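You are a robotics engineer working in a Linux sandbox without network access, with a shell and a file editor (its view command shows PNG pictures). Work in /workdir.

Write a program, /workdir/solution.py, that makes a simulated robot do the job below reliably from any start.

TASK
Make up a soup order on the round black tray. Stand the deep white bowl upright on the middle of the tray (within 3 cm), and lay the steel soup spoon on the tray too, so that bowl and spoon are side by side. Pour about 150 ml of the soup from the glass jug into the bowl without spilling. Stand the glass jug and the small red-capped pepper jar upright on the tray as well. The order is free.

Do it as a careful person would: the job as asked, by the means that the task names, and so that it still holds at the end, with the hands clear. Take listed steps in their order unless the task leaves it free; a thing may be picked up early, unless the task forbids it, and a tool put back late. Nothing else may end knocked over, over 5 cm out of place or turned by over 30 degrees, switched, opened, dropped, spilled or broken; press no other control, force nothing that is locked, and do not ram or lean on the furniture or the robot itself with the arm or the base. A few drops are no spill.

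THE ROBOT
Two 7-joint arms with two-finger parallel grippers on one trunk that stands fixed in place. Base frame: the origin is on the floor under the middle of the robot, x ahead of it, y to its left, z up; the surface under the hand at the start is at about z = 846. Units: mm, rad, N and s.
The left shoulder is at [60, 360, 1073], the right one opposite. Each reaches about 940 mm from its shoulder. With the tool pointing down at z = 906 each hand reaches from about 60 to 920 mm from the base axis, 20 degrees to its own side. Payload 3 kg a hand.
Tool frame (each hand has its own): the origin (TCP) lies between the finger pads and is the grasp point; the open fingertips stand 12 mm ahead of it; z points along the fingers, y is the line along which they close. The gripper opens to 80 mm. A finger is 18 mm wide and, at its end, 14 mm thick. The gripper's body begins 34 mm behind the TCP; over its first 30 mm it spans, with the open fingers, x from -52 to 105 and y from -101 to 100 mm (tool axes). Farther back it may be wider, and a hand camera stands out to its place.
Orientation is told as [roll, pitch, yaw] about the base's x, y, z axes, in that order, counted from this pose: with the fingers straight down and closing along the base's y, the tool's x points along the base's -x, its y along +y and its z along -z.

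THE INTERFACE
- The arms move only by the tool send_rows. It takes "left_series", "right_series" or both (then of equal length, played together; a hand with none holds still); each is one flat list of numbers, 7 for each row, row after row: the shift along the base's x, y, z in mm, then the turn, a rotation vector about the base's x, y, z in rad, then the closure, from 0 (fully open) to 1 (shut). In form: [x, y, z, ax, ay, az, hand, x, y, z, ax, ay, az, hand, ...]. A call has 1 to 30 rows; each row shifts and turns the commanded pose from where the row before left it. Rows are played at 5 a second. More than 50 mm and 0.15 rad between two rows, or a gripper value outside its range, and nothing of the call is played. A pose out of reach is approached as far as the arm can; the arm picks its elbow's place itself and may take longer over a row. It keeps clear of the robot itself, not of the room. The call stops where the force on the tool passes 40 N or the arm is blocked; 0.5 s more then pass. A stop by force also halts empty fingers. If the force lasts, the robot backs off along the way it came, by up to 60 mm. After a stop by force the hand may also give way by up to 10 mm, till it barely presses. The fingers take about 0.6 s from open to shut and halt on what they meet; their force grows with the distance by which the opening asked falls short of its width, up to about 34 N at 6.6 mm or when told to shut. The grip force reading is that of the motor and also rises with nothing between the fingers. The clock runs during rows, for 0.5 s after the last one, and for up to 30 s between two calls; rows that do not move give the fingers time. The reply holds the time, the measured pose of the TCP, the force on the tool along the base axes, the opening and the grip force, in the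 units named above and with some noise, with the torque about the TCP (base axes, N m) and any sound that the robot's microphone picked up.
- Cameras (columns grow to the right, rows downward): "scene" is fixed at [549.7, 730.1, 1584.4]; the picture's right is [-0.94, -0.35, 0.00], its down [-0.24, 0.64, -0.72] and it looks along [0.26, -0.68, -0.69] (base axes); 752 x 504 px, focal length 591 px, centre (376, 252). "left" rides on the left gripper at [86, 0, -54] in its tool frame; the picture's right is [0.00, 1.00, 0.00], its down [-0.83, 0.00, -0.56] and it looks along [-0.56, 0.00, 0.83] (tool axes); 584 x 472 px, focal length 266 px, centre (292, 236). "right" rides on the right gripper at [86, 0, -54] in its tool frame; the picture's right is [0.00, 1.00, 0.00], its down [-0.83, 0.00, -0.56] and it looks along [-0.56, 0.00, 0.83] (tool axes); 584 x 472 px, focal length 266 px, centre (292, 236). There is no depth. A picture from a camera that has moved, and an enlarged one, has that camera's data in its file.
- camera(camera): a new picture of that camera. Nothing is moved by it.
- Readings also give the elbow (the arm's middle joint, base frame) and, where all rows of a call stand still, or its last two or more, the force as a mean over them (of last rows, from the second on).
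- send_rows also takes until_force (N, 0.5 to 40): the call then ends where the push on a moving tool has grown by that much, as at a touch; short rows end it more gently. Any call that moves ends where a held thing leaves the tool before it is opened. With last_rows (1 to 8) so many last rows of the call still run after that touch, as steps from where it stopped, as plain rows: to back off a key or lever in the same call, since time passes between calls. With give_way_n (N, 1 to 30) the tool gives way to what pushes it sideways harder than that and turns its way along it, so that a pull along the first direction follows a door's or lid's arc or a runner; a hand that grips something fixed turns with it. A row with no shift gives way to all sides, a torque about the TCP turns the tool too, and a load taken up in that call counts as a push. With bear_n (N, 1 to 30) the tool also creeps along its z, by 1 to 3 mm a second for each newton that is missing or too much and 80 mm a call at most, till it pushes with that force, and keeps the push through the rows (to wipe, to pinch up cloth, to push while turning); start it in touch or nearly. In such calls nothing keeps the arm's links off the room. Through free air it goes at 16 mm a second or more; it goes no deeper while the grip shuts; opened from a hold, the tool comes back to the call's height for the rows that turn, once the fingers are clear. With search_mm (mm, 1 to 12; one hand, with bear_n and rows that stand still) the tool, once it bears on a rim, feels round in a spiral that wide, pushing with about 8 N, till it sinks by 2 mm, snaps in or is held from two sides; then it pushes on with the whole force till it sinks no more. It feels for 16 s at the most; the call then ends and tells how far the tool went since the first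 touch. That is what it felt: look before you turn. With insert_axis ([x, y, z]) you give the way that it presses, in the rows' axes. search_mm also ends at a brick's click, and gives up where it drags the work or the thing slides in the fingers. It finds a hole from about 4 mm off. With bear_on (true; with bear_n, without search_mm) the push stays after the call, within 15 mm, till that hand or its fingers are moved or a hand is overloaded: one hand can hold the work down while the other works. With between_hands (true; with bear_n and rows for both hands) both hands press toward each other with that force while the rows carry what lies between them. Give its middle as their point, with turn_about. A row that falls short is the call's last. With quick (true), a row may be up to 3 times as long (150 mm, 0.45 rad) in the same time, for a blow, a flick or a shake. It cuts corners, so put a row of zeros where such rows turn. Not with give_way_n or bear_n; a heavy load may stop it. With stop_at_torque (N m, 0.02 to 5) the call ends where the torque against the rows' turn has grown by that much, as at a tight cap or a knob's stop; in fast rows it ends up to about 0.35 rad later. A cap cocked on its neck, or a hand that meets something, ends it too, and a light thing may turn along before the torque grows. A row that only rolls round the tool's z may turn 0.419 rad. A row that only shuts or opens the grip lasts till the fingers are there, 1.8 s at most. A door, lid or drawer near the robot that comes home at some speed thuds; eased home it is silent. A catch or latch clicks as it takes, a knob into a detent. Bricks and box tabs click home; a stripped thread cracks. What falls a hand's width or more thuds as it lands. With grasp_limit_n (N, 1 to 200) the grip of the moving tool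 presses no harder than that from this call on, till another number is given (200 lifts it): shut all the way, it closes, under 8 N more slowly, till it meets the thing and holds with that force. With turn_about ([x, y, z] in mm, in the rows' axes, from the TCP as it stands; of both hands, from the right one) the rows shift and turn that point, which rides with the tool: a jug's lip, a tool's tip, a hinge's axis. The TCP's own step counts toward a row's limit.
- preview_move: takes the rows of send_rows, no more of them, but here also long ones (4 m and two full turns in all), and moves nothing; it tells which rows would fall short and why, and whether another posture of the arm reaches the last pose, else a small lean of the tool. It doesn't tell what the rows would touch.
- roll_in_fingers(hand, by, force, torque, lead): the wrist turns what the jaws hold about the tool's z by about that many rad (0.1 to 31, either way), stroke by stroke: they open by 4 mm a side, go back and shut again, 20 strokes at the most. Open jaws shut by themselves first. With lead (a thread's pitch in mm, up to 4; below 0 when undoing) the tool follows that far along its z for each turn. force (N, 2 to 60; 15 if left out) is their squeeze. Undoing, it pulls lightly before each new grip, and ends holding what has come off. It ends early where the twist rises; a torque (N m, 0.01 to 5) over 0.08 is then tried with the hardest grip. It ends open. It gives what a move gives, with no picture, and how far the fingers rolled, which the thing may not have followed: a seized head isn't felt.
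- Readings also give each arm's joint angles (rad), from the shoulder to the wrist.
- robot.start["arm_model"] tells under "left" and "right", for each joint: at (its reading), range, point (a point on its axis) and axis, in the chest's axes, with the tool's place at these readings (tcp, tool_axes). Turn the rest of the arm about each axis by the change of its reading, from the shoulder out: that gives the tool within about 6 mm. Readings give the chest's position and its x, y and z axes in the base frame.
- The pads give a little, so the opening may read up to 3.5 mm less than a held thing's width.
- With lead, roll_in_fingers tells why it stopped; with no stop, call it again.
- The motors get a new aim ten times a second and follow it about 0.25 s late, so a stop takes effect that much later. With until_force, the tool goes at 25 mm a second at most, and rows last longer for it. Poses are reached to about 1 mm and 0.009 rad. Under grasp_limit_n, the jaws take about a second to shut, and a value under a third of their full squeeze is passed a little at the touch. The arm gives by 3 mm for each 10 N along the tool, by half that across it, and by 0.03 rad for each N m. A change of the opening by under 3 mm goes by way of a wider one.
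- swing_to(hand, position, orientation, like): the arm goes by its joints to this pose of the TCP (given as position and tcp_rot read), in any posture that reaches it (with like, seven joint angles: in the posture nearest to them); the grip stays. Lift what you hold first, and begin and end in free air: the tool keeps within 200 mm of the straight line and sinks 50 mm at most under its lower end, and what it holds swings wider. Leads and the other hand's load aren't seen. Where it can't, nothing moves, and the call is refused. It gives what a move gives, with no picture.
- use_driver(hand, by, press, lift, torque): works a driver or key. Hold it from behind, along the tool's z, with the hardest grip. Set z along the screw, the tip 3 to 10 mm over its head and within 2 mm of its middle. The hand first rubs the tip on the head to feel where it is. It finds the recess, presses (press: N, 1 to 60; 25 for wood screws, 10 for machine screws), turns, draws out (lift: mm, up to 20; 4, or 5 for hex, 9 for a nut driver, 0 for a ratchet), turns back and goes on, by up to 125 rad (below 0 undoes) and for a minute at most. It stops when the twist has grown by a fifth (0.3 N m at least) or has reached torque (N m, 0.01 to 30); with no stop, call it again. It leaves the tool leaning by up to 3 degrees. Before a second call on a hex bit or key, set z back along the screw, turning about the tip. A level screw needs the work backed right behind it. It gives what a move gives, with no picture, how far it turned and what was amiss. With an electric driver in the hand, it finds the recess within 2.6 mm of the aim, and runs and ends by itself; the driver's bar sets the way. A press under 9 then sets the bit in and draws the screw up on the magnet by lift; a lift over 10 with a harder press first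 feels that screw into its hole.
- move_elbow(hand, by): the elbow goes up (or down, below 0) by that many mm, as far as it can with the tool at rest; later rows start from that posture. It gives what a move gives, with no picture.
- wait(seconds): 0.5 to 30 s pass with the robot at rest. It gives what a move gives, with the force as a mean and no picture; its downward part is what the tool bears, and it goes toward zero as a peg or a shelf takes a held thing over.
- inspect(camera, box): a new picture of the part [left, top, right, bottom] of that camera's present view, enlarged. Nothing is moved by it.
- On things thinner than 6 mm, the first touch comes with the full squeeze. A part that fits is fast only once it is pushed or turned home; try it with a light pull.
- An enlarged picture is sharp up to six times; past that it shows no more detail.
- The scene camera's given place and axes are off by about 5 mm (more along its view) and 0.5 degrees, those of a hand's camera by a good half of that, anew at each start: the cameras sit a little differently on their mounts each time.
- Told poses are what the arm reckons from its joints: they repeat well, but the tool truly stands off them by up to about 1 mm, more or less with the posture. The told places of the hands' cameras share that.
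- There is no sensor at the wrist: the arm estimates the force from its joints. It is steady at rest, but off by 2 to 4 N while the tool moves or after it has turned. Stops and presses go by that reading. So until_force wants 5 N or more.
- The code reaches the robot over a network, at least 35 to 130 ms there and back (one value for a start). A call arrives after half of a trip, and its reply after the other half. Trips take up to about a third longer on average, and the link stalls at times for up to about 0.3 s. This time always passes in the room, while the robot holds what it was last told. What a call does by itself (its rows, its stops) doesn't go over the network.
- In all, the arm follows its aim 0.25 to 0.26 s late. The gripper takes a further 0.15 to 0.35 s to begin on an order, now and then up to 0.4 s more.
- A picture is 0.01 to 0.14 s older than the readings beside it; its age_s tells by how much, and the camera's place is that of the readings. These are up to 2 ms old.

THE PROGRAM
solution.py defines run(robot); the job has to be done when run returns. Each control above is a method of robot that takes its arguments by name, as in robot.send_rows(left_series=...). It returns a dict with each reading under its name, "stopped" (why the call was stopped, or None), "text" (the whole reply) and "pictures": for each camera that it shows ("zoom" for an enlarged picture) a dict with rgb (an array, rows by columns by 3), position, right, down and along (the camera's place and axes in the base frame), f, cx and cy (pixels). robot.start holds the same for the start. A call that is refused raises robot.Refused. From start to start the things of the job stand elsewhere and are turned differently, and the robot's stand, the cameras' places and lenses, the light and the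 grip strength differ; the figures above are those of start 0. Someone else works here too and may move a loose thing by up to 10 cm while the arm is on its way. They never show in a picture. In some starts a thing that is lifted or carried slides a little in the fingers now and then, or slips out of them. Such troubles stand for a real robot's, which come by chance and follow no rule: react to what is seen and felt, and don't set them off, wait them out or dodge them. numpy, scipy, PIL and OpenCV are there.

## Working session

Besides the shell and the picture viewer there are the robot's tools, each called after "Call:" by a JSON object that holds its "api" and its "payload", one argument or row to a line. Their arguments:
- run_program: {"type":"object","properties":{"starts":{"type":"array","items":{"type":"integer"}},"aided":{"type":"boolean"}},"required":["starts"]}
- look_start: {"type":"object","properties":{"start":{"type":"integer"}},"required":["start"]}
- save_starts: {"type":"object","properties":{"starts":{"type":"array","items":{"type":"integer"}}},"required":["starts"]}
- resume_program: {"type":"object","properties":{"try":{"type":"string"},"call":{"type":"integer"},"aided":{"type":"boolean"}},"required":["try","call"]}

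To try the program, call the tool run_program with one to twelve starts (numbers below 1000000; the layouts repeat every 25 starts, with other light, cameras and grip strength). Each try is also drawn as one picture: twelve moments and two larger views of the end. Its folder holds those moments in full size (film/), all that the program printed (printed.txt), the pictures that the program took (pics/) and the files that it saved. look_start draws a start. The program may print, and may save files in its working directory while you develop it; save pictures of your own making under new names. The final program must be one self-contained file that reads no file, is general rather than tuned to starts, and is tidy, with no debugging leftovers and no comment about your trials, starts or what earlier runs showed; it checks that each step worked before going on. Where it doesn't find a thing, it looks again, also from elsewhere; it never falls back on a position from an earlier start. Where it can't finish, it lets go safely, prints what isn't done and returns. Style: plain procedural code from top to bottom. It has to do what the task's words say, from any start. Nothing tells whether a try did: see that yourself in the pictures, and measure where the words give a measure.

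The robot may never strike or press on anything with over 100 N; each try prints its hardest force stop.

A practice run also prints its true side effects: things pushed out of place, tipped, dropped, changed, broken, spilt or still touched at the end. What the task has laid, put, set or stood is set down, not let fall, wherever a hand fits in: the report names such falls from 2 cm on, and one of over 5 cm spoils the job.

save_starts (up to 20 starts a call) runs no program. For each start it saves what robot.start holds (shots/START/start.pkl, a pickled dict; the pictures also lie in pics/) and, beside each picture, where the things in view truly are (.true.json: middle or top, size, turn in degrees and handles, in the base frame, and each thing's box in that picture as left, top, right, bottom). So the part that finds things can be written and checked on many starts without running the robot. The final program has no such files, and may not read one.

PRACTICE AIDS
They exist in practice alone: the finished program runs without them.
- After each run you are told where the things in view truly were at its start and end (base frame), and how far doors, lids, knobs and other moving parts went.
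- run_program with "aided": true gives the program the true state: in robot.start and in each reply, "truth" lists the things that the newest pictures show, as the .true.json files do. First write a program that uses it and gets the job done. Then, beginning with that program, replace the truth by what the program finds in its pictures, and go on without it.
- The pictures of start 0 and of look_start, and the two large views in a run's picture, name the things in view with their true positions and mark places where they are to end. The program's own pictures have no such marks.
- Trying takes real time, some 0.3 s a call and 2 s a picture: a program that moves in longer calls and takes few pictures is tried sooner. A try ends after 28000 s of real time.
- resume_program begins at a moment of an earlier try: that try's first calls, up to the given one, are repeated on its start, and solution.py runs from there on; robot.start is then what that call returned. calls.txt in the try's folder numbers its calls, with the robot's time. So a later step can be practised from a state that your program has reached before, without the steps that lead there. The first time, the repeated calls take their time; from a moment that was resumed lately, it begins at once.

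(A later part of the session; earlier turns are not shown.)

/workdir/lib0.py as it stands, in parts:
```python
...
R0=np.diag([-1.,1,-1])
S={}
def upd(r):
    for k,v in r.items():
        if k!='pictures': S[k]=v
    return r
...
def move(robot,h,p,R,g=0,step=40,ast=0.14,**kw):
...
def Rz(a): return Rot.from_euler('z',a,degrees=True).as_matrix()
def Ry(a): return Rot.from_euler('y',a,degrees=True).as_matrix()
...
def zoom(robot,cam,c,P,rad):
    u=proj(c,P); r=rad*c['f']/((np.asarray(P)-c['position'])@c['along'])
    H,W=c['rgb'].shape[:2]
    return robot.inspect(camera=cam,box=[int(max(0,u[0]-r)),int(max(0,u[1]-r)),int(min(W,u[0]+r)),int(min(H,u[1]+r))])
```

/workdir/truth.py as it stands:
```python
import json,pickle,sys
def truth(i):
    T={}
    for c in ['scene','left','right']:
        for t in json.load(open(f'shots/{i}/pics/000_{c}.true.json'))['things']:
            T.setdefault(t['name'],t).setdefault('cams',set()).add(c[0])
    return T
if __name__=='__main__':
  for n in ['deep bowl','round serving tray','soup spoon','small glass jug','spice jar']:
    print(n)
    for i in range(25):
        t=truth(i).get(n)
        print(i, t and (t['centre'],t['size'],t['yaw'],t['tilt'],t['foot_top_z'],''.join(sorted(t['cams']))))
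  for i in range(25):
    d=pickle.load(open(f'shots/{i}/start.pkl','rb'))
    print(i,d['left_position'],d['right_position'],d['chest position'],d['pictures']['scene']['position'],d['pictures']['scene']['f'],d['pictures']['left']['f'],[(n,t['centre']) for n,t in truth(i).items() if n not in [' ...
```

View /workdir/v/a.png

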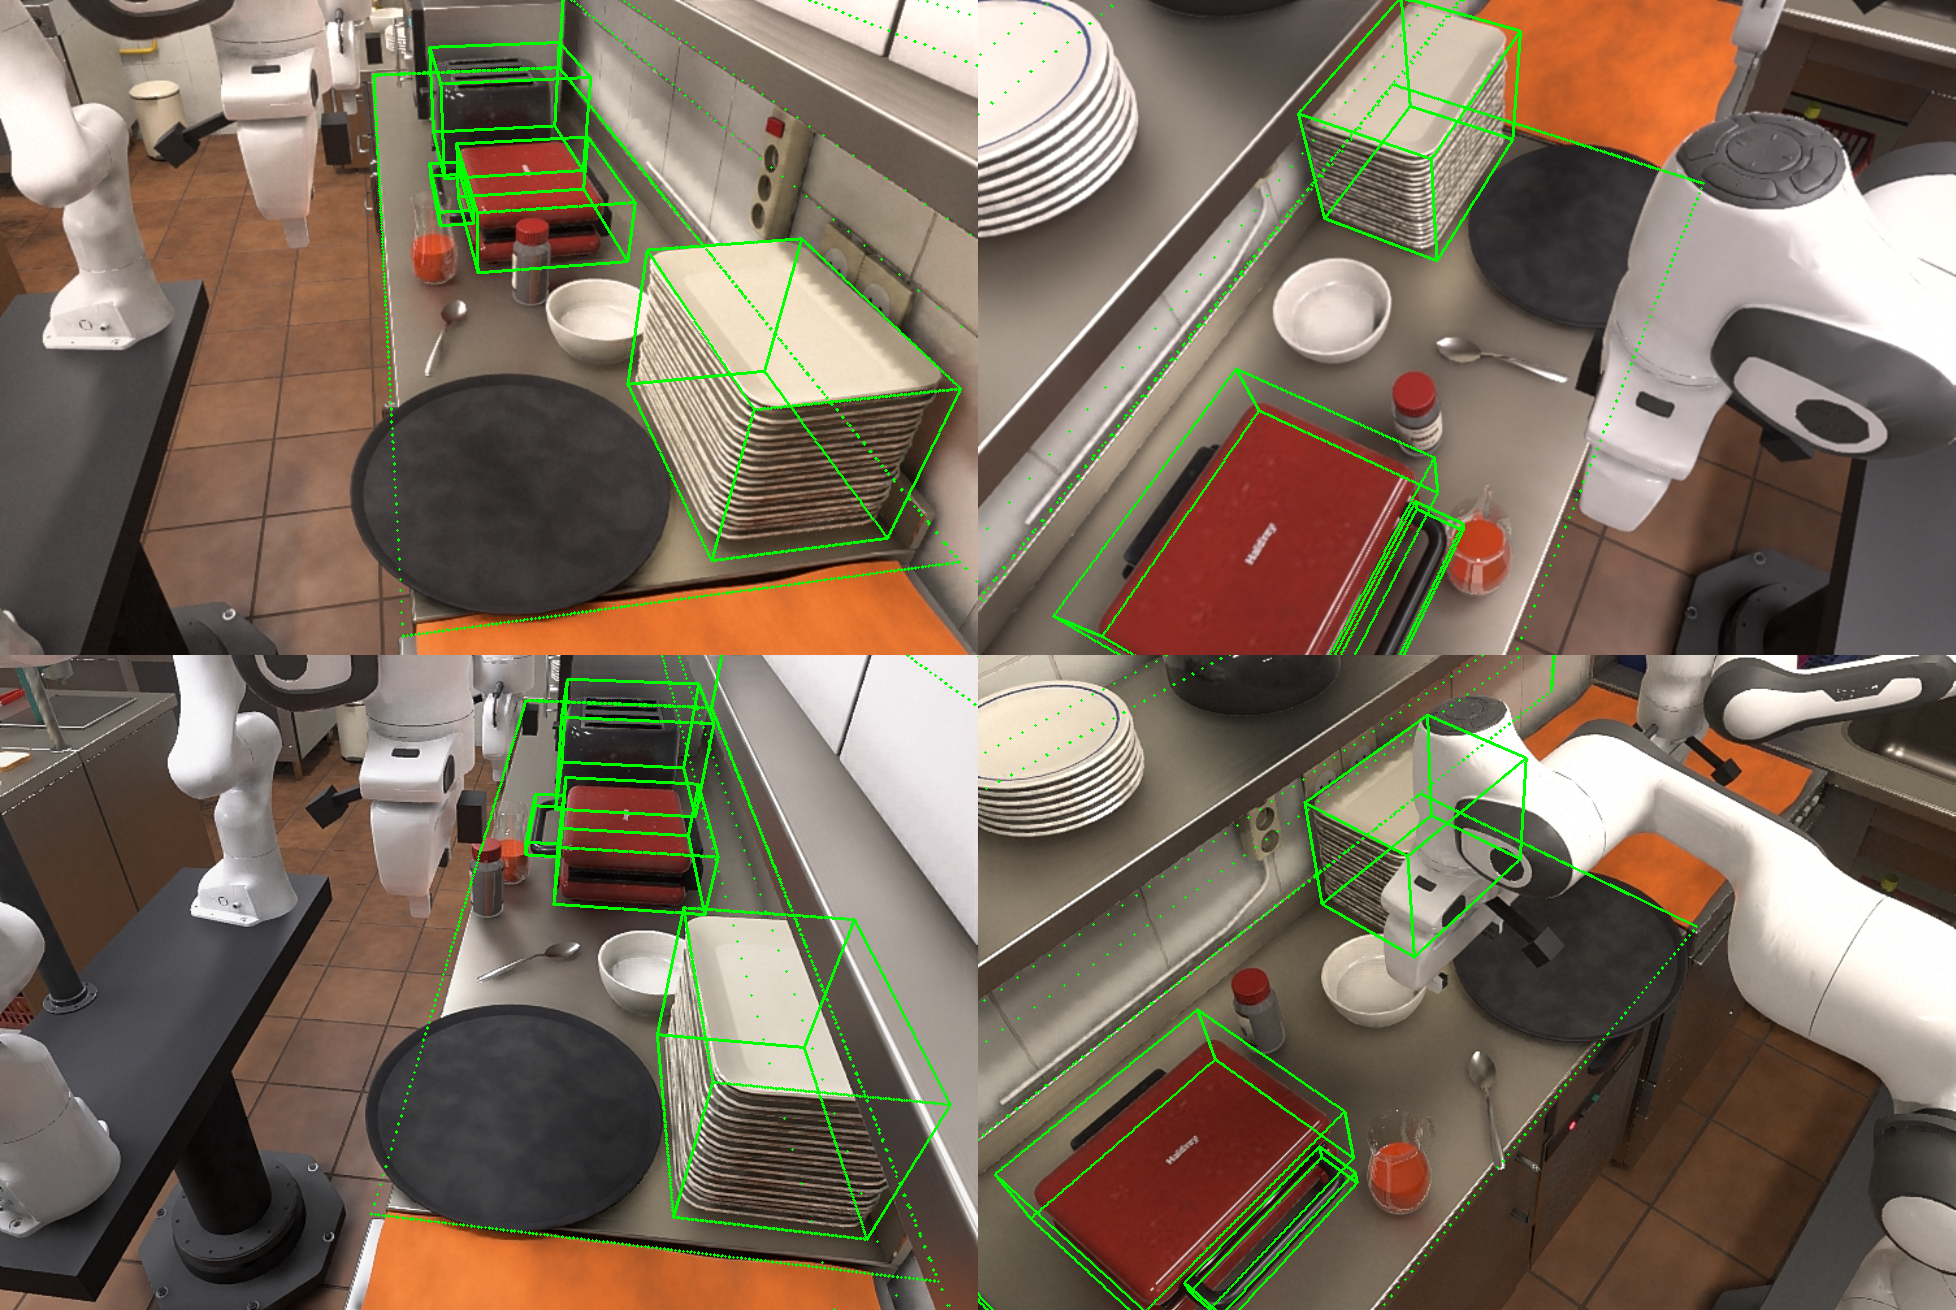

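```bash
cd /workdir; cat > m3.py <<'E'
import pickle,cv2,numpy as np
from truth import truth
def ray(i,u,v):
    c=pickle.load(open(f'shots/{i}/start.pkl','rb'))['pictures']['scene']; u/=1.3; v/=1.3
    d=c['along']+c['right']*(u-c['cx'])/c['f']+c['down']*(v-c['cy'])/c['f']
    return c['position'][[0,2]],d[[0,2]]
def X(*rs):
    A=[];b=[]
    for p,d in rs:
        n=np.array([-d[1],d[0]])/np.linalg.norm(d); A.append(n); b.append(n@p)
    x=np.linalg.lstsq(A,b,rcond=None)[0]; return x,np.array(A)@x-b
print('top',X(ray(7,975,165),ray(5,0,232),ray(18,0,950-655),ray(12,975,1010-655)))
print('bot',X(ray(7,975,215),ray(5,0,295),ray(18,0,985-655),ray(12,975,1200-655)))
print('counter',X(ray(7,415,600),ray(5,1487-978,652),ray(18,1376-978,1305-655),ray(12,392,1205-655)))
import json
print([t for t in truth(6).values() if t['name'] in('side plate','sandwich press')])
E
python3 m3.py
cat lib0.py > solution.py; cat >> solution.py <<'E'
out={}
def snap(robot,name,cam,P=None,rad=100):
    r=robot.camera(camera=cam); c=r['pictures'][cam]; out[name]=c
    if P is not None: out[name+'z']=zoom(robot,cam,c,P,rad)['pictures']['zoom']
    print(name,[(t['name'],t['centre'],t['yaw'],t['tilt'],t['foot_top_z']) for t in r['truth'] if t['name'] in('deep bowl','small glass jug','spice jar','soup spoon')])
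    pickle.dump(out,open('out.pkl','wb'))
def st(h,n): print(n,S['t'],S[h+'_position'],S[h+'_tcp_rot'],'F',S[h+'_force'],'M',S[h+'_moment'],'w',S[h+'_gripper_width'],S[h+'_grip_force'],S[h+'_joint angles'],S['stopped'],[l for l in S['text'].split('\n') if l.split(':')[0] not in S and 'allow' not in l])
def grip(robot,h,g,**kw): return upd(robot.send_rows(**{h+'_series':[0,0,0,0,0,0,g]},**kw))
def run(robot):
    upd(robot.start)
    B=np.array([855,4,850.]); T=np.array([670,-255,850.])
    # left: level side view
    R=Rz(-35)@Ry(-56)@R0
    move(robot,'left',[420,250,1150],R); move(robot,'left',[500,150,940],R); st('left','L')
    snap(robot,'bowl0','left',B+[0,0,33],110)
    out['tray0z']=zoom(robot,'left',out['bowl0'],T,200)['pictures']['zoom']
    out['jar0z']=zoom(robot,'left',out['bowl0'],[938,169,917],80)['pictures']['zoom']
    a=25; u=Rz(a)@[1,0,0]
    R=Rz(a-90)@R0
    R=Rot.from_rotvec(np.cross([0,0,1],u)*np.radians(-12)).as_matrix()@R
    G=B-u*79+[0,0,48]
    move(robot,'right',[650,-100,1100],R,.4)
    move(robot,'right',G-R[:,2]*70,R,.4); st('right','pre')
    move(robot,'right',G,R,.4,step=15); st('right','at')
    upd(robot.wait(seconds=1)); st('right','w')
    grip(robot,'right',1); st('right','grip')
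    snap(robot,'b1','left')
    move(robot,'right',G+[0,0,50],R,1,step=10); st('right','lift')
    upd(robot.wait(seconds=1)); st('right','w')
    snap(robot,'b2','left',B+[0,0,83],130); snap(robot,'b2r','right')
    upd(robot.wait(seconds=10)); st('right','w')
    snap(robot,'b3','scene')
    move(robot,'right',G+[-120,0,50],R,1,step=20)
    move(robot,'right',G+T-B+[0,0,50],R,1,step=20); st('right','over')
    snap(robot,'b4','scene')
    move(robot,'right',G+T-B+[0,0,0],R,1,step=4,until_force=6); st('right','down'); print(S['text'])
    snap(robot,'b5','left',T+[0,0,40],130)
    grip(robot,'right',.5); st('right','open')
    move(robot,'right',G+T-B-R[:,2]*100,R,.5)
    snap(robot,'b6','left',T+[0,0,40],130)
    move(robot,'right',[600,-255,1150],Ry(25)@R0,0)
    snap(robot,'b7','right',T,200)
    move(robot,'left',[450,35,915],Ry(-56)@R0); st('left','L')
    snap(robot,'sp','left',[650,35,858],110)
E
```

```text
top (array([ 928.42429621, 1335.23331977]), array([  8.44203616, -48.85279741,  22.99762304,  17.81522213]))
bot (array([ 884.97827966, 1336.87861827]), array([ 12.4533873 , -50.43209309,  20.8061149 ,  17.88012917]))
counter (array([553.51682682, 830.74733877]), array([  4.79472174, -12.17735093,   4.44068847,   3.23276072]))
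[{'name': 'sandwich press', 'centre': [836.0, 450.0, 884.0], 'size': [300.0, 263.0, 67.0], 'yaw': -90.0, 'tilt': 0, 'foot_top_z': [850.0, 917.0], 'cams': {'r', 'l', 's'}}, {'name': 'side plate', 'centre': [971.0, 351.0, 1388.0], 'size': [181.0, 181.0, 20.0], 'yaw': -90.0, 'tilt': 0, 'foot_top_z': [1378.0, 1397.0], 'box': [0, 239, 152, 364], 'cams': {'r', 'l', 's'}}]
```

Call:
{"api": "run_program", "payload": {
  "starts": [11],
  "aided": true
}}

```text
start 11: the program ran to its end; ended at 44 s after 35 calls; force stops 0; side effects: none; picture: runs/004_start11/film.png
truly, at the start (base frame, mm): deep bowl middle [855.0, 4.0, 883.0], turned -90.0 degrees; round serving tray middle [670.0, -255.0, 859.0], turned -90.0 degrees; soup spoon middle [650.0, 35.0, 858.0], turned -90.0 degrees; small glass jug middle [581.0, 234.0, 924.0], turned -84.0 degrees; spice jar middle [938.0, 169.0, 917.0], turned -139.0 degrees; sandwich press switch middle [699.0, 290.0, 878.0], turned to -7.0 degrees (shut -7.0, open 7.0); oblong plate middle [972.0, -249.0, 1053.0], turned -89.0 degrees; oblong plate middle [973.0, -247.0, 1042.0], turned -89.0 degrees; oblong plate middle [973.0, -250.0, 1032.0], turned -89.0 degrees; sandwich press plate middle [813.0, 400.0, 943.0], turned to -0.0 degrees (shut 0.0, open 100.0); oblong plate middle [973.0, -247.0, 1021.0], turned -91.0 degrees; side plate middle [971.0, 301.0, 1388.0], turned -90.0 degrees; side plate middle [969.0, 299.0, 1397.0], turned -90.0 degrees; oblong plate middle [970.0, -248.0, 1010.0], turned -91.0 degrees; side plate middle [970.0, 299.0, 1406.0], turned -90.0 degrees; oblong plate middle [974.0, -247.0, 1000.0], turned -91.0 degrees
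truly, at the end (base frame, mm): deep bowl middle [659.0, -257.0, 891.0], turned -88.0 degrees; round serving tray middle [670.0, -255.0, 859.0], turned -90.0 degrees; soup spoon middle [650.0, 35.0, 858.0], turned -90.0 degrees; small glass jug middle [581.0, 234.0, 924.0], turned -84.0 degrees; spice jar middle [938.0, 169.0, 917.0], turned -139.0 degrees; sandwich press switch middle [699.0, 290.0, 878.0], turned to -7.0 degrees (shut -7.0, open 7.0); oblong plate middle [972.0, -249.0, 1053.0], turned -89.0 degrees; fridge counter cutlery drawer middle [689.0, -208.0, 728.0], slid to 0.0 (shut 0.0, open 344.0); oblong plate middle [973.0, -247.0, 1042.0], turned -89.0 degrees; oblong plate middle [973.0, -250.0, 1032.0], turned -89.0 degrees; oblong plate middle [973.0, -247.0, 1021.0], turned -91.0 degrees; oblong plate middle [970.0, -248.0, 1010.0], turned -91.0 degrees; oblong plate middle [974.0, -247.0, 1000.0], turned -91.0 degrees; oblong plate middle [973.0, -248.0, 989.0], turned -91.0 degrees; oblong plate middle [973.0, -248.0, 979.0], turned -91.0 degrees; oblong plate middle [973.0, -249.0, 968.0], turned -90.0 degrees
truly, parts that move: sandwich press switch turns from -7 (shut) to 7 (open) degrees: -7 at the start, -7 to -7 on the way, -7 at the end; sandwich press plate turns from 0 (shut) to 100 (open) degrees: -0 at the start, -0 to -0 on the way, -0 at the end; fridge counter cutlery drawer slides from 0 (shut) to 344 (open) mm: 0 at the start, 0 to 0 on the way, 0 at the end; fridge counter power button slides from 0 (shut) to 4 (open) mm: -0 at the start, -0 to -0 on the way, -0 at the end
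 1.119] stopped in row 9 (right hand): the force on the tool changed by as much as was asked; the commanded pose now lies on the row's line, as far along as the tool got []
t: 37.1
left_position: [499.2, 149.6, 939.4]
left_tcp_rot: [0.005, -0.977, -0.614]
left_force: [-0.5, -0.2, 1.1]
left_moment: [0.1, -0.37, -0.02]
left_gripper_width: 80.0
left_grip_force: 0.0
left_joint angles: [-0.963, -0.539, 1.515, 2.642, 2.541, 0.628, -2.208]
left_elbow: [37.1, 182.9, 1346.9]
right_position: [599.3, -287.8, 923.3]
right_tcp_rot: [0.23, 0.002, -1.138]
right_force: [0.7, -1.0, -1.4]
right_moment: [0.1, -0.1, 0.12]
right_gripper_width: 4.3
right_grip_force: 21.1
right_joint angles: [0.099, 0.141, 0.033, 2.389, 0.171, 0.396, 1.119]
right_elbow: [184.8, -344.8, 1374.1]
right joints allow a turn about the tool's z of: [1.047, -5.585]
chest position: [0.1, -0.0, 1073.1]
chest axes: [[1.0, 0.0, 0.0], [0.0, 1.0, 0.0001], [0.0, -0.0001, 1.0]]
stopped in row 9 (right hand): the force on the tool changed by as much as was asked; the commanded pose now lies on the row's line, as far along as the tool got
b5 [('deep bowl', [659.0, -256.0, 898.0], -88.0, 7, [851.0, 945.0]), ('soup spoon', [650.0, 35.0, 858.0], -90.0, 0, [850.0, 866.0]), ('small glass jug', [581.0, 234.0, 924.0], -84.0, 0, [850.0, 998.0]), ('spice jar', [938.0, 169.0, 917.0], -139.0, 0, [850.0, 985.0])]
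open 38.4 [598.5, -287.7, 922.2] [0.213, 0.003, -1.138] F [-0.5, -0.8, -0.4] M [0.06, -0.08, 0.17] w 40.6 0.1 [0.103, 0.145, 0.028, 2.381, 0.154, 0.419, 1.134] None []
b6 [('deep bowl', [659.0, -257.0, 891.0], -88.0, 0, [858.0, 924.0]), ('soup spoon', [650.0, 35.0, 858.0], -90.0, 0, [850.0, 866.0]), ('small glass jug', [581.0, 234.0, 924.0], -84.0, 0, [850.0, 998.0]), ('spice jar', [938.0, 169.0, 917.0], -139.0, 0, [850.0, 985.0])]
b7 [('deep bowl', [659.0, -257.0, 891.0], -88.0, 0, [858.0, 924.0]), ('soup spoon', [650.0, 35.0, 858.0], -90.0, 0, [850.0, 866.0]), ('small glass jug', [581.0, 234.0, 924.0], -84.0, 0, [850.0, 998.0]), ('spice jar', [938.0, 169.0, 917.0], -139.0, 0, [850.0, 985.0])]
L 44.1 [449.0, 34.3, 914.8] [0.0, -0.979, 0.0] F [1.5, -1.0, 1.2] M [0.23, -0.15, -0.09] w 80.0 0.0 [-0.956, -1.002, 1.943, 2.208, 2.81, -0.152, -1.445] None []
sp [('deep bowl', [659.0, -257.0, 891.0], -88.0, 0, [858.0, 924.0]), ('soup spoon', [650.0, 35.0, 858.0], -90.0, 0, [850.0, 866.0]), ('small glass jug', [581.0, 234.0, 924.0], -84.0, 0, [850.0, 998.0]), ('spice jar', [938.0, 169.0, 917.0], -139.0, 0, [850.0, 985.0])]
```

```bash
cd /workdir; head -16 runs/004_start11/printed.txt | cut -c1-230; cat > sheet.py <<'E'
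import pickle,cv2,numpy as np,sys
o=pickle.load(open(sys.argv[1]+'/out.pkl','rb'))
z=[]
for n in sys.argv[2:]:
    c=o[n]; im=c['rgb'][:,:,::-1]
    if c['down'][2]>0: im=im[::-1,::-1]
    im=cv2.resize(im,(640,517)); cv2.putText(im,n,(5,20),0,.7,(0,255,255),2); z.append(im)
while len(z)%3: z.append(z[0]*0)
cv2.imwrite('v/a.png',np.vstack([np.hstack(z[i:i+3]) for i in range(0,len(z),3)]))
E
python3 sheet.py runs/004_start11 bowl0z tray0z jar0z b2z b2r b5z b6z b7 spz
sed -i "s/ray(5,0,232)/ray(5,0,325)/; s/ray(5,0,295)/ray(5,0,325)/" m3.py; cat >> m3.py <<'E'
print('top',X(ray(7,975,165),ray(18,0,950-655),ray(12,975,1010-655)))
print('bot',X(ray(7,975,215),ray(18,0,985-655),ray(12,975,1200-655)))
E
python3 m3.py | tail -2
```

```text
L 6.3 [499.5, 149.7, 939.2] [0.007, -0.979, -0.614] F [-0.5, -0.8, 0.3] M [0.14, -0.41, 0.01] w 80.0 0.1 [-0.967, -0.538, 1.518, 2.642, 2.543, 0.628, -2.211] None []
bowl0 [('deep bowl', [855.0, 4.0, 883.0], -90.0, 0, [850.0, 916.0]), ('soup spoon', [650.0, 35.0, 858.0], -90.0, 0, [850.0, 866.0]), ('small glass jug', [581.0, 234.0, 924.0], -84.0, 0, [850.0, 998.0]), ('spice jar', [938.0, 169.0
pre 10.7 [770.3, -35.1, 965.3] [0.207, 0.0, -1.133] F [-0.4, -0.9, -1.3] M [-0.31, -0.03, -0.07] w 48.0 0.1 [0.354, 0.737, 0.103, 1.312, -0.087, 0.888, 1.604] None []
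at 12.2 [783.6, -29.7, 898.6] [0.209, -0.002, -1.133] F [0.4, -1.2, -1.7] M [-0.36, -0.06, -0.07] w 48.0 0.1 [0.367, 0.878, 0.089, 1.243, -0.089, 0.815, 1.602] None []
w 13.8 [783.5, -30.0, 898.5] [0.209, 0.0, -1.133] F [0.6, -1.2, -1.9] M [-0.36, -0.09, -0.08] w 48.0 0.1 [0.365, 0.878, 0.089, 1.244, -0.089, 0.815, 1.602] None []
grip 15.3 [784.3, -30.2, 899.3] [0.222, 0.002, -1.136] F [0.0, -2.6, 0.8] M [-0.09, -0.35, -0.13] w 6.6 20.9 [0.363, 0.873, 0.091, 1.255, -0.087, 0.796, 1.604] None []
b1 [('deep bowl', [847.0, 2.0, 883.0], -88.0, 0, [850.0, 916.0]), ('soup spoon', [650.0, 35.0, 858.0], -90.0, 0, [850.0, 866.0]), ('small glass jug', [581.0, 234.0, 924.0], -84.0, 0, [850.0, 998.0]), ('spice jar', [938.0, 169.0, 9
lift 17.1 [782.8, -29.1, 945.8] [0.197, 0.0, -1.133] F [-0.6, -0.3, -5.6] M [-0.43, 0.17, -0.13] w 4.3 21.1 [0.368, 0.822, 0.091, 1.211, -0.08, 0.915, 1.599] None []
w 18.7 [782.8, -29.1, 945.8] [0.197, 0.0, -1.133] F [-0.8, -0.7, -5.7] M [-0.4, 0.17, -0.14] w 4.3 20.9 [0.368, 0.822, 0.091, 1.211, -0.08, 0.915, 1.599] None []
b2 [('deep bowl', [842.0, 2.0, 918.0], -87.0, 10, [867.0, 969.0]), ('soup spoon', [650.0, 35.0, 858.0], -90.0, 0, [850.0, 866.0]), ('small glass jug', [581.0, 234.0, 924.0], -84.0, 0, [850.0, 998.0]), ('spice jar', [938.0, 169.0, 
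b2r [('deep bowl', [842.0, 2.0, 918.0], -87.0, 10, [867.0, 969.0]), ('soup spoon', [650.0, 35.0, 858.0], -90.0, 0, [850.0, 866.0]), ('small glass jug', [581.0, 234.0, 924.0], -84.0, 0, [850.0, 998.0]), ('spice jar', [938.0, 169.0,
w 29.4 [782.8, -29.1, 945.8] [0.197, 0.0, -1.133] F [-0.8, -0.9, -5.8] M [-0.38, 0.1, -0.09] w 4.3 20.7 [0.368, 0.822, 0.091, 1.211, -0.08, 0.915, 1.599] None []
b3 [('deep bowl', [842.0, 2.0, 918.0], -87.0, 10, [867.0, 969.0]), ('soup spoon', [650.0, 35.0, 858.0], -90.0, 0, [850.0, 866.0]), ('small glass jug', [581.0, 234.0, 924.0], -84.0, 0, [850.0, 998.0]), ('spice jar', [938.0, 169.0, 
over 34.6 [598.2, -287.8, 948.8] [0.217, -0.002, -1.138] F [-0.3, -0.1, -5.5] M [-0.44, 0.16, -0.23] w 4.7 21.0 [0.105, 0.086, 0.024, 2.377, 0.134, 0.475, 1.154] None []
b4 [('deep bowl', [658.0, -257.0, 922.0], -88.0, 8, [873.0, 971.0]), ('soup spoon', [650.0, 35.0, 858.0], -90.0, 0, [850.0, 866.0]), ('small glass jug', [581.0, 234.0, 924.0], -84.0, 0, [850.0, 998.0]), ('spice jar', [938.0, 169.0
STOP stopped in row 9 (right hand): the force on the tool changed by as much as was asked; the commanded pose now lies on the row's line, as far along as the tool got
top (array([ 894.51693163, 1340.6181562 ]), array([-1.47036578,  4.85248545, -3.45441524]))
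bot (array([ 863.80743926, 1332.59135816]), array([-1.60818855,  3.3411202 , -1.81464304]))
```

View /workdir/v/a.png

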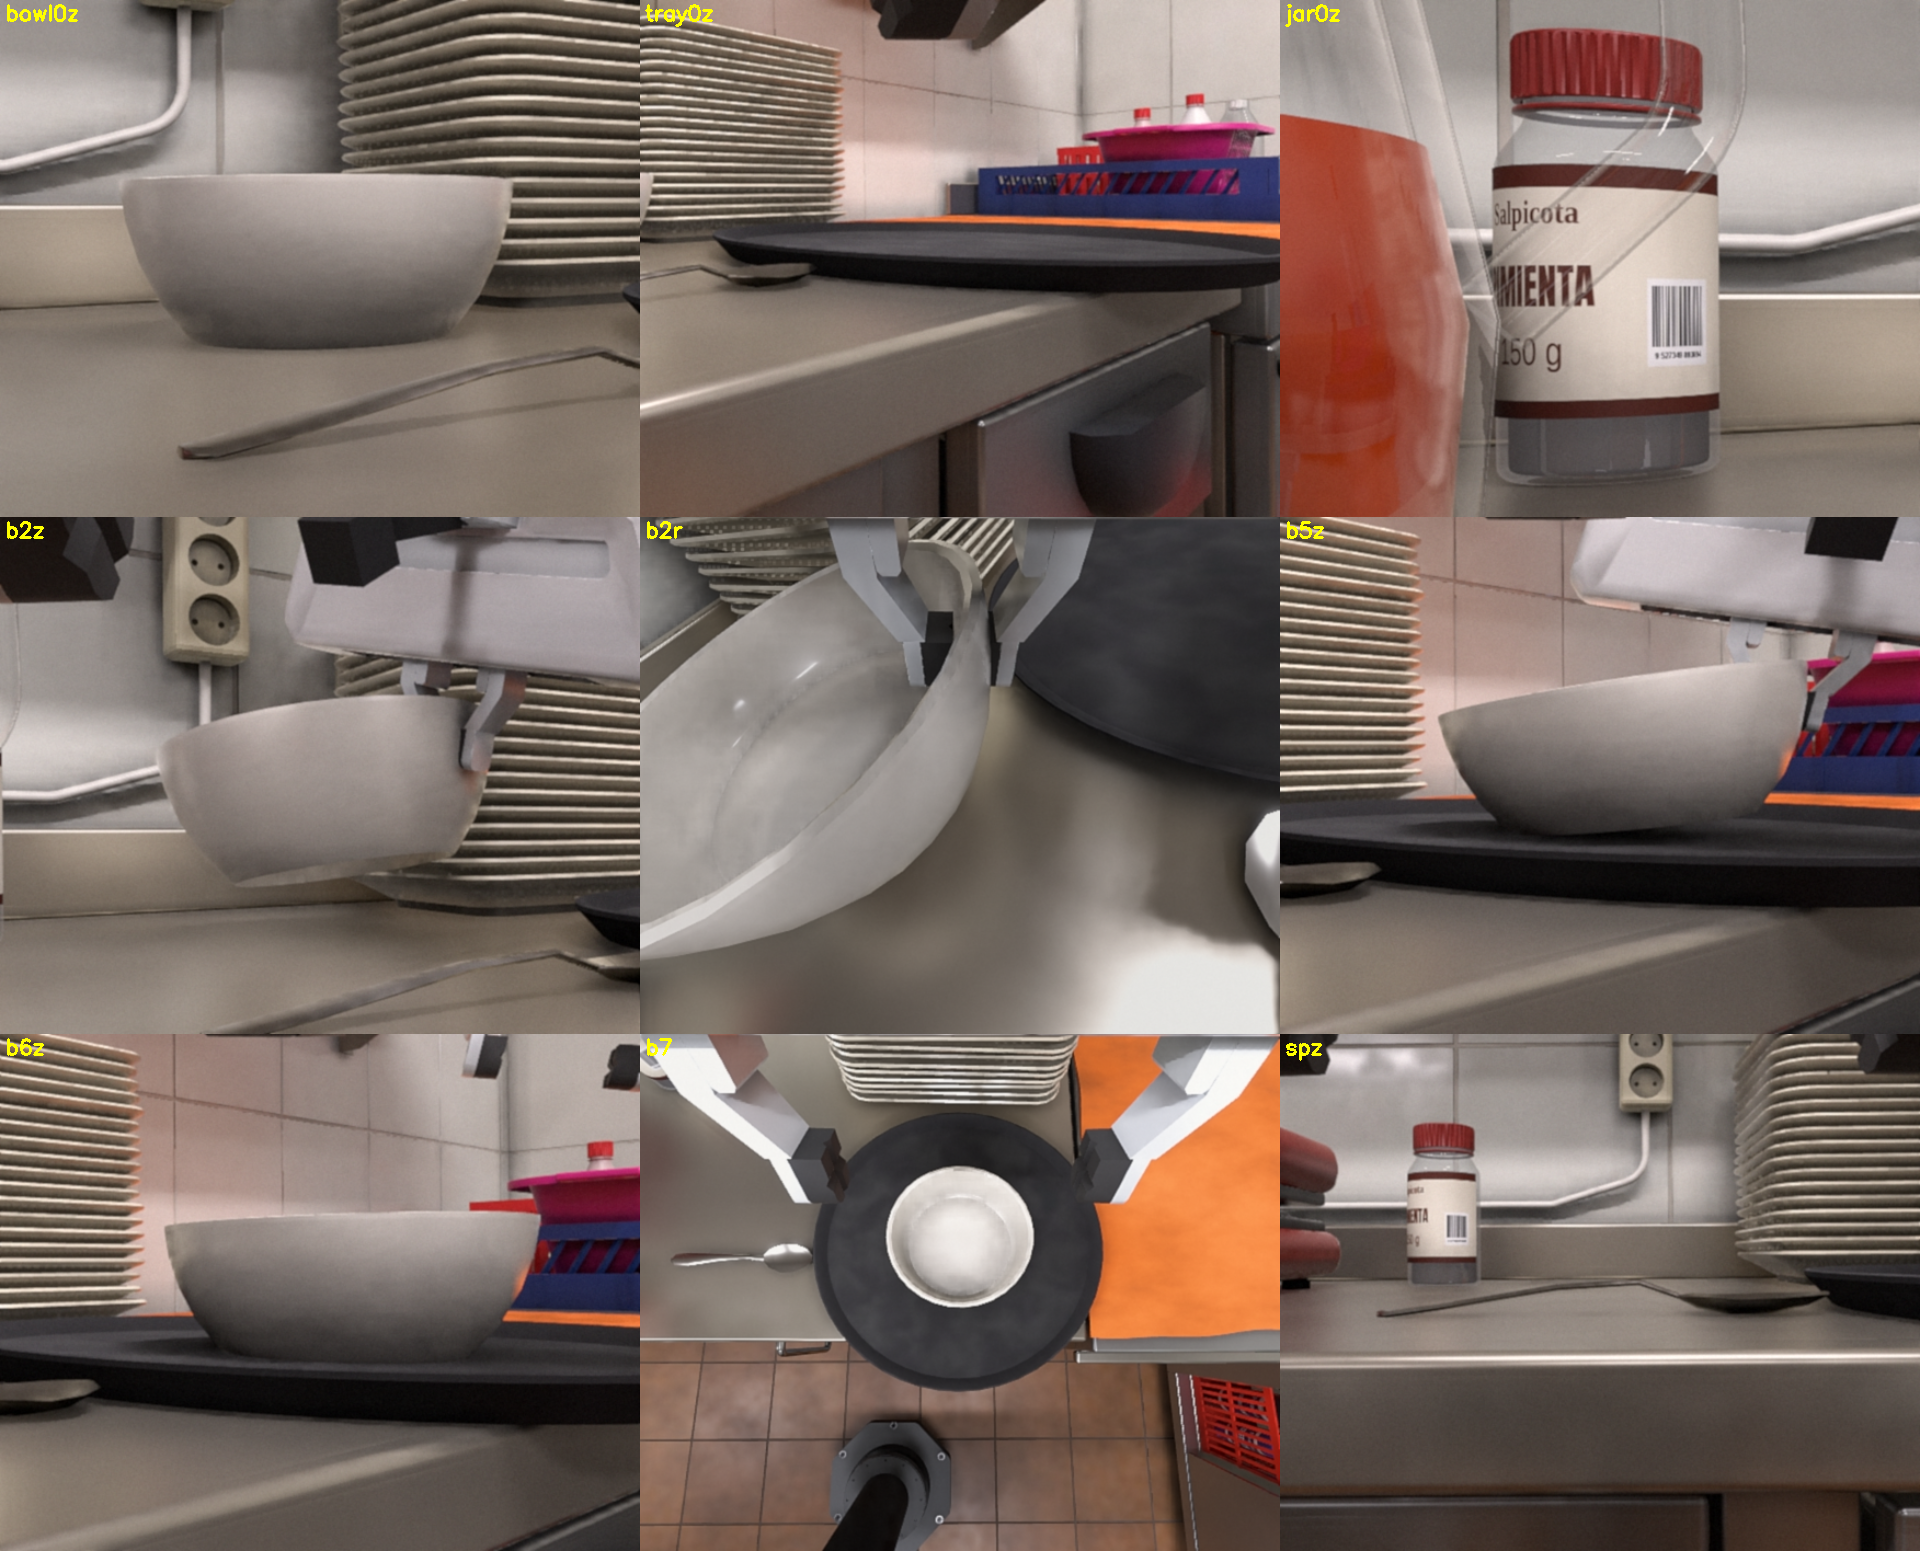

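```bash
cd /workdir; python3 - <<'E'
s=open('solution.py').read()
open('lib1.py','w').write(s[:s.index('def run(')])
E
cat lib1.py > solution.py; cat >> solution.py <<'E'
def run(robot):
    upd(robot.start)
    T=np.array([659,-257,858.])
    a=-84; J=np.array([581,234,850.])-11*(Rz(a)@[1,0,0])
    # right hand: side view
    RS=Rz(60)@Ry(-90)@R0@Rz(180)
    move(robot,'left',[450,100,1150],R0)
    move(robot,'right',[550,-255,1150],Rz(-60)@R0)
    move(robot,'right',[500,-255,1150],Rz(-120)@R0);st('right','r1')
    move(robot,'right',[520,-160,1100],RS);st('right','r2')
    R=Rz(a)@R0
    move(robot,'left',J+[0,0,230],R); st('left','above')
    move(robot,'left',J+[0,0,128],R,step=10); st('left','at')
    snap(robot,'j0','right',J+[0,0,100],120)
    upd(robot.wait(seconds=1)); st('left','w')
    grip(robot,'left',1); st('left','grip')
    snap(robot,'j1','right',J+[0,0,100],120)
    move(robot,'left',J+[0,0,158],R,1,step=10); st('left','lift')
    upd(robot.wait(seconds=1)); st('left','w')
    snap(robot,'j2','left')
    J2=np.array([740,130,850.])
    R2=Rz(60)@R0
    move(robot,'left',[650,140,850+170],R,1,step=15); st('left','moved')
    move(robot,'left',[650,140,850+170],R2,1,step=15); st('left','turned')
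    snap(robot,'j3','scene')
    J2=np.array([600,120,850.])
    move(robot,'left',J2+[0,0,158],R2,1,step=15); st('left','moved')
    move(robot,'left',J2+[0,0,120],R2,1,step=3,until_force=7); st('left','down')
    grip(robot,'left',0); st('left','open')
    move(robot,'left',J2+[0,0,240],R2,0,step=15)
    snap(robot,'j4','scene')
    move(robot,'left',[560,300,1150],Rz(-20)@R0,0)
E
```

```text
(no output)
```

Call:
{"api": "resume_program", "payload": {
  "try": "004_start11",
  "call": 35,
  "aided": true
}}

```text
start 11: the program ran to its end; ended at 87 s after 24 calls; force stops 0; side effects: none; picture: runs/005_start11/film.png
truly, at the start (base frame, mm): deep bowl middle [855.0, 4.0, 883.0], turned -90.0 degrees; round serving tray middle [670.0, -255.0, 859.0], turned -90.0 degrees; soup spoon middle [650.0, 35.0, 858.0], turned -90.0 degrees; small glass jug middle [581.0, 234.0, 924.0], turned -84.0 degrees; spice jar middle [938.0, 169.0, 917.0], turned -139.0 degrees; sandwich press switch middle [699.0, 290.0, 878.0], turned to -7.0 degrees (shut -7.0, open 7.0); oblong plate middle [972.0, -249.0, 1053.0], turned -89.0 degrees; oblong plate middle [973.0, -247.0, 1042.0], turned -89.0 degrees; oblong plate middle [973.0, -250.0, 1032.0], turned -89.0 degrees; sandwich press plate middle [813.0, 400.0, 943.0], turned to -0.0 degrees (shut 0.0, open 100.0); oblong plate middle [973.0, -247.0, 1021.0], turned -91.0 degrees; side plate middle [971.0, 301.0, 1388.0], turned -90.0 degrees; side plate middle [969.0, 299.0, 1397.0], turned -90.0 degrees; oblong plate middle [970.0, -248.0, 1010.0], turned -91.0 degrees; side plate middle [970.0, 299.0, 1406.0], turned -90.0 degrees; oblong plate middle [974.0, -247.0, 1000.0], turned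 -91.0 degrees
truly, at the end (base frame, mm): deep bowl middle [659.0, -257.0, 891.0], turned -88.0 degrees; round serving tray middle [670.0, -255.0, 859.0], turned -90.0 degrees; soup spoon middle [650.0, 35.0, 858.0], turned -90.0 degrees; small glass jug middle [608.0, 134.0, 924.0], turned 60.0 degrees; spice jar middle [938.0, 169.0, 917.0], turned -139.0 degrees; sandwich press switch middle [699.0, 290.0, 878.0], turned to -7.0 degrees (shut -7.0, open 7.0); sandwich press plate middle [813.0, 400.0, 943.0], turned to -0.0 degrees (shut 0.0, open 100.0); sandwich press middle [836.0, 400.0, 884.0], turned -90.0 degrees; fridge counter cutlery drawer middle [689.0, -208.0, 728.0], slid to 0.0 (shut 0.0, open 344.0)
truly, parts that move: sandwich press switch turns from -7 (shut) to 7 (open) degrees: -7 at the start, -7 to -7 on the way, -7 at the end; sandwich press plate turns from 0 (shut) to 100 (open) degrees: -0 at the start, -0 to -0 on the way, -0 at the end; fridge counter cutlery drawer slides from 0 (shut) to 344 (open) mm: 0 at the start, 0 to 0 on the way, 0 at the end
 [650.0, 35.0, 858.0], -90.0, 0, [850.0, 866.0]), ('small glass jug', [581.0, 234.0, 924.0], -84.0, 0, [850.0, 998.0]), ('spice jar', [938.0, 169.0, 917.0], -139.0, 0, [850.0, 985.0])]
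lift 67.8 [580.1, 245.1, 1008.2] [0.003, -0.004, -1.468] F [-1.8, 0.9, -7.1] M [-0.32, -0.32, -0.01] w 64.7 20.7 [-0.845, 0.052, 1.068, 2.21, -0.056, 0.902, -1.21] None []
w 69.4 [580.4, 245.2, 1007.9] [-0.006, -0.005, -1.468] F [-0.9, 1.1, -7.2] M [-0.32, -0.19, -0.07] w 64.7 21.1 [-0.843, 0.061, 1.066, 2.204, -0.059, 0.911, -1.208] None []
j2 [('deep bowl', [659.0, -257.0, 891.0], -88.0, 0, [858.0, 924.0]), ('soup spoon', [650.0, 35.0, 858.0], -90.0, 0, [850.0, 866.0]), ('small glass jug', [581.0, 231.0, 955.0], -84.0, 1, [880.0, 1030.0]), ('spice jar', [938.0, 169.0, 917.0], -139.0, 0, [850.0, 985.0])]
moved 71.8 [649.4, 140.4, 1019.8] [0.002, 0.002, -1.465] F [-0.4, 2.2, -6.9] M [-0.51, -0.3, -0.06] w 64.7 21.6 [-0.461, 0.449, 0.932, 1.805, -0.405, 1.091, -0.848] None []
turned 76.0 [650.6, 139.5, 1019.5] [0.005, 0.004, 1.04] F [0.8, -1.8, -4.7] M [0.23, -0.14, 0.04] w 64.7 20.5 [-0.15, 0.342, 0.562, 1.806, -0.204, 1.058, 1.529] None []
j3 [('deep bowl', [659.0, -257.0, 891.0], -88.0, 0, [858.0, 924.0]), ('soup spoon', [650.0, 35.0, 858.0], -90.0, 0, [850.0, 866.0]), ('small glass jug', [658.0, 153.0, 966.0], 59.0, 0, [892.0, 1041.0]), ('spice jar', [938.0, 169.0, 917.0], -139.0, 0, [850.0, 985.0])]
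moved 77.4 [600.0, 120.3, 1007.6] [0.0, 0.0, 1.056] F [1.0, -1.3, -3.4] M [0.03, -0.16, -0.03] w 64.7 20.8 [-0.14, 0.227, 0.588, 1.991, -0.152, 0.967, 1.578] None []
STOP stopped in row 13 (left hand): the force on the tool changed by as much as was asked; the commanded pose now lies on the row's line, as far along as the tool got
down 80.6 [598.8, 120.6, 977.5] [-0.002, -0.002, 1.051] F [0.2, -0.9, -4.5] M [0.11, 0.0, 0.15] w 64.7 20.6 [-0.126, 0.267, 0.571, 2.025, -0.185, 0.897, 1.595] stopped in row 13 (left hand): the force on the tool changed by as much as was asked; the commanded pose now lies on the row's line, as far along as the tool got []
open 81.8 [598.9, 120.6, 977.6] [-0.002, -0.002, 1.051] F [0.6, -0.3, 0.5] M [0.1, -0.08, 0.16] w 79.6 0.0 [-0.126, 0.267, 0.569, 2.023, -0.185, 0.897, 1.595] None []
j4 [('deep bowl', [659.0, -257.0, 891.0], -88.0, 0, [858.0, 924.0]), ('soup spoon', [650.0, 35.0, 858.0], -90.0, 0, [850.0, 866.0]), ('small glass jug', [608.0, 134.0, 924.0], 60.0, 0, [850.0, 998.0]), ('spice jar', [938.0, 169.0, 917.0], -139.0, 0, [850.0, 985.0])]
```

```bash
cd /workdir; head -9 runs/005_start11/printed.txt | cut -c1-260; tail -2 runs/005_start11/calls.txt; python3 sheet.py runs/005_start11 j0 j0z j1z j2 j3 j4
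```

```text
r1 53.7 [499.9, -255.9, 1150.9] [0.002, 0.007, -2.086] F [0.4, -0.8, -0.8] M [-0.13, 0.08, -0.05] w 80.0 0.0 [-0.588, -0.461, 0.7, 2.217, 0.307, 1.297, 2.059] None []
r2 56.7 [519.9, -159.8, 1100.8] [-0.685, 1.567, -2.78] F [-3.0, -0.6, 3.6] M [-0.54, 0.2, -0.31] w 80.0 0.0 [-0.129, -0.283, 0.271, 2.676, 2.124, 1.192, 0.66] None []
above 59.5 [580.4, 244.3, 1079.9] [-0.005, 0.001, -1.466] F [-1.7, 2.2, -1.8] M [-0.33, -0.19, -0.1] w 80.0 0.1 [-0.813, -0.087, 1.011, 2.1, 0.084, 1.096, -1.311] None []
at 63.0 [580.8, 247.3, 977.6] [0.003, 0.003, -1.464] F [-1.1, 0.3, -2.1] M [-0.11, -0.37, 0.03] w 80.0 0.0 [-0.82, 0.143, 1.045, 2.236, -0.175, 0.84, -1.126] None []
j0 [('deep bowl', [659.0, -257.0, 891.0], -88.0, 0, [858.0, 924.0]), ('soup spoon', [650.0, 35.0, 858.0], -90.0, 0, [850.0, 866.0]), ('small glass jug', [581.0, 234.0, 924.0], -84.0, 0, [850.0, 998.0]), ('spice jar', [938.0, 169.0, 917.0], -139.0, 0, [850.0, 9
w 64.7 [580.8, 247.2, 977.6] [0.003, 0.005, -1.464] F [-0.9, 0.5, -2.1] M [-0.12, -0.38, 0.0] w 80.0 0.0 [-0.819, 0.143, 1.045, 2.236, -0.175, 0.84, -1.126] None []
grip 66.3 [580.4, 247.1, 977.5] [0.005, 0.005, -1.466] F [-1.8, 0.5, -1.7] M [-0.08, -0.45, 0.06] w 64.7 21.0 [-0.82, 0.141, 1.047, 2.238, -0.173, 0.838, -1.127] None []
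j1 [('deep bowl', [659.0, -257.0, 891.0], -88.0, 0, [858.0, 924.0]), ('soup spoon', [650.0, 35.0, 858.0], -90.0, 0, [850.0, 866.0]), ('small glass jug', [581.0, 234.0, 924.0], -84.0, 0, [850.0, 998.0]), ('spice jar', [938.0, 169.0, 917.0], -139.0, 0, [850.0, 9
lift 67.8 [580.1, 245.1, 1008.2] [0.003, -0.004, -1.468] F [-1.8, 0.9, -7.1] M [-0.32, -0.32, -0.01] w 64.7 20.7 [-0.845, 0.052, 1.068, 2.21, -0.056, 0.902, -1.21] None []
58 84.0 s camera
59 86.6 s send_rows
```

View /workdir/v/a.png

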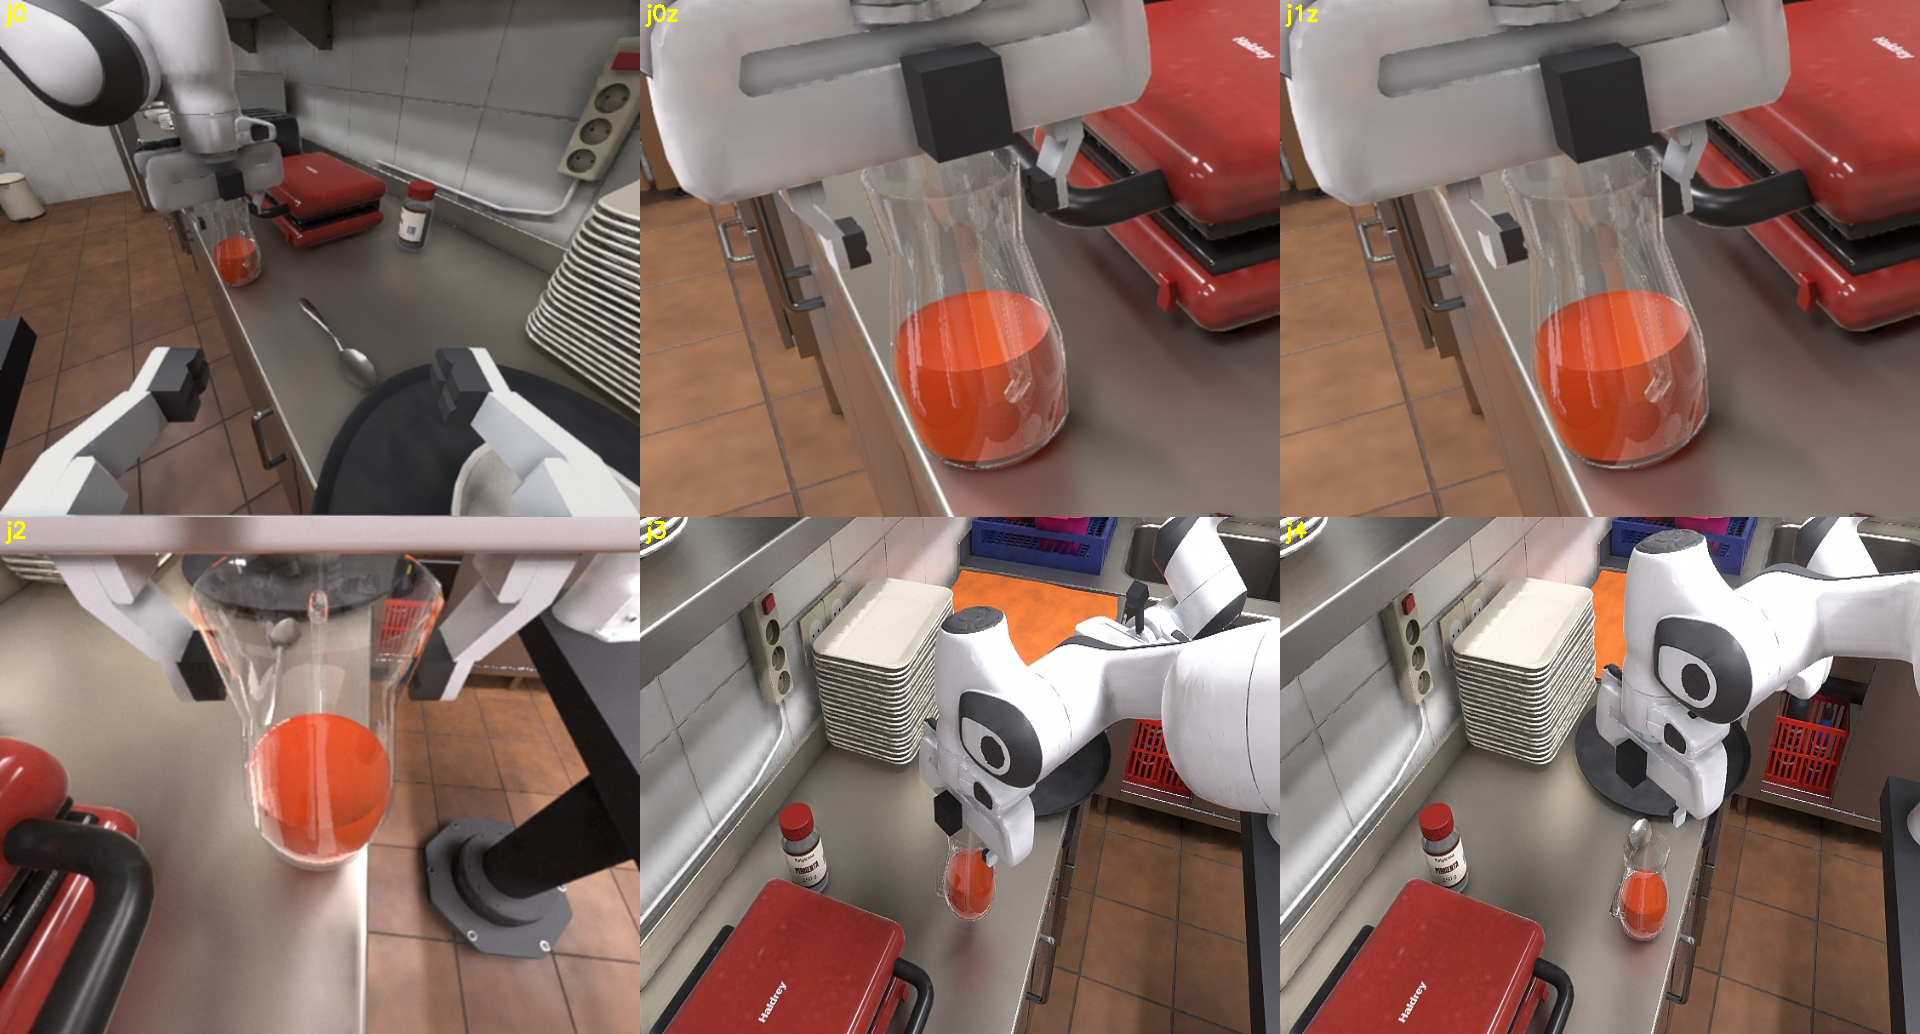

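```bash
cd /workdir; sed -i "s/if t\['name'\] in('deep bowl','small glass jug','spice jar','soup spoon')/if t['name'] in WATCH/" lib1.py; cat >> lib1.py <<'E'
WATCH=['small glass jug']
def side(a): return Rz(a)@Ry(-90)@R0@Rz(180)
def tiltR(b,t): return Rot.from_rotvec(np.cross([0,0,1],Rz(b)@[1,0,0])*np.radians(t)).as_matrix()
E
cat lib1.py > solution.py; cat >> solution.py <<'E'
def run(robot):
    upd(robot.start)
    J=np.array([602.5,124.5,850.])
    move(robot,'left',[560,420,1100],Rz(-80)@Ry(-40)@R0,0); st('left','L')
    R=side(60); u=R[:,2]; G=J+[0,0,109]-3*u
    move(robot,'right',G-80*u+[0,0,60],R); st('right','pre')
    move(robot,'right',G-60*u,R); st('right','pre')
    move(robot,'right',G,R,step=8); st('right','at')
    snap(robot,'s0','left',J+[0,0,80],110); snap(robot,'s0r','right')
    grip(robot,'right',1); st('right','grip')
    snap(robot,'s1r','right')
    G=G+[0,0,70]
    move(robot,'right',G,R,1,step=10); st('right','lift')
    snap(robot,'s2','left')
    for psi in (-90,-60,-45,0):
        move(robot,'right',G,tiltR(60+psi,50)@R,1,ast=.07); st('right',f'tilt{psi}')
        upd(robot.wait(seconds=3))
        snap(robot,f't{psi}','left')
        move(robot,'right',G,R,1,ast=.07)
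        snap(robot,f'u{psi}','left')
E
```

```text
(no output)
```

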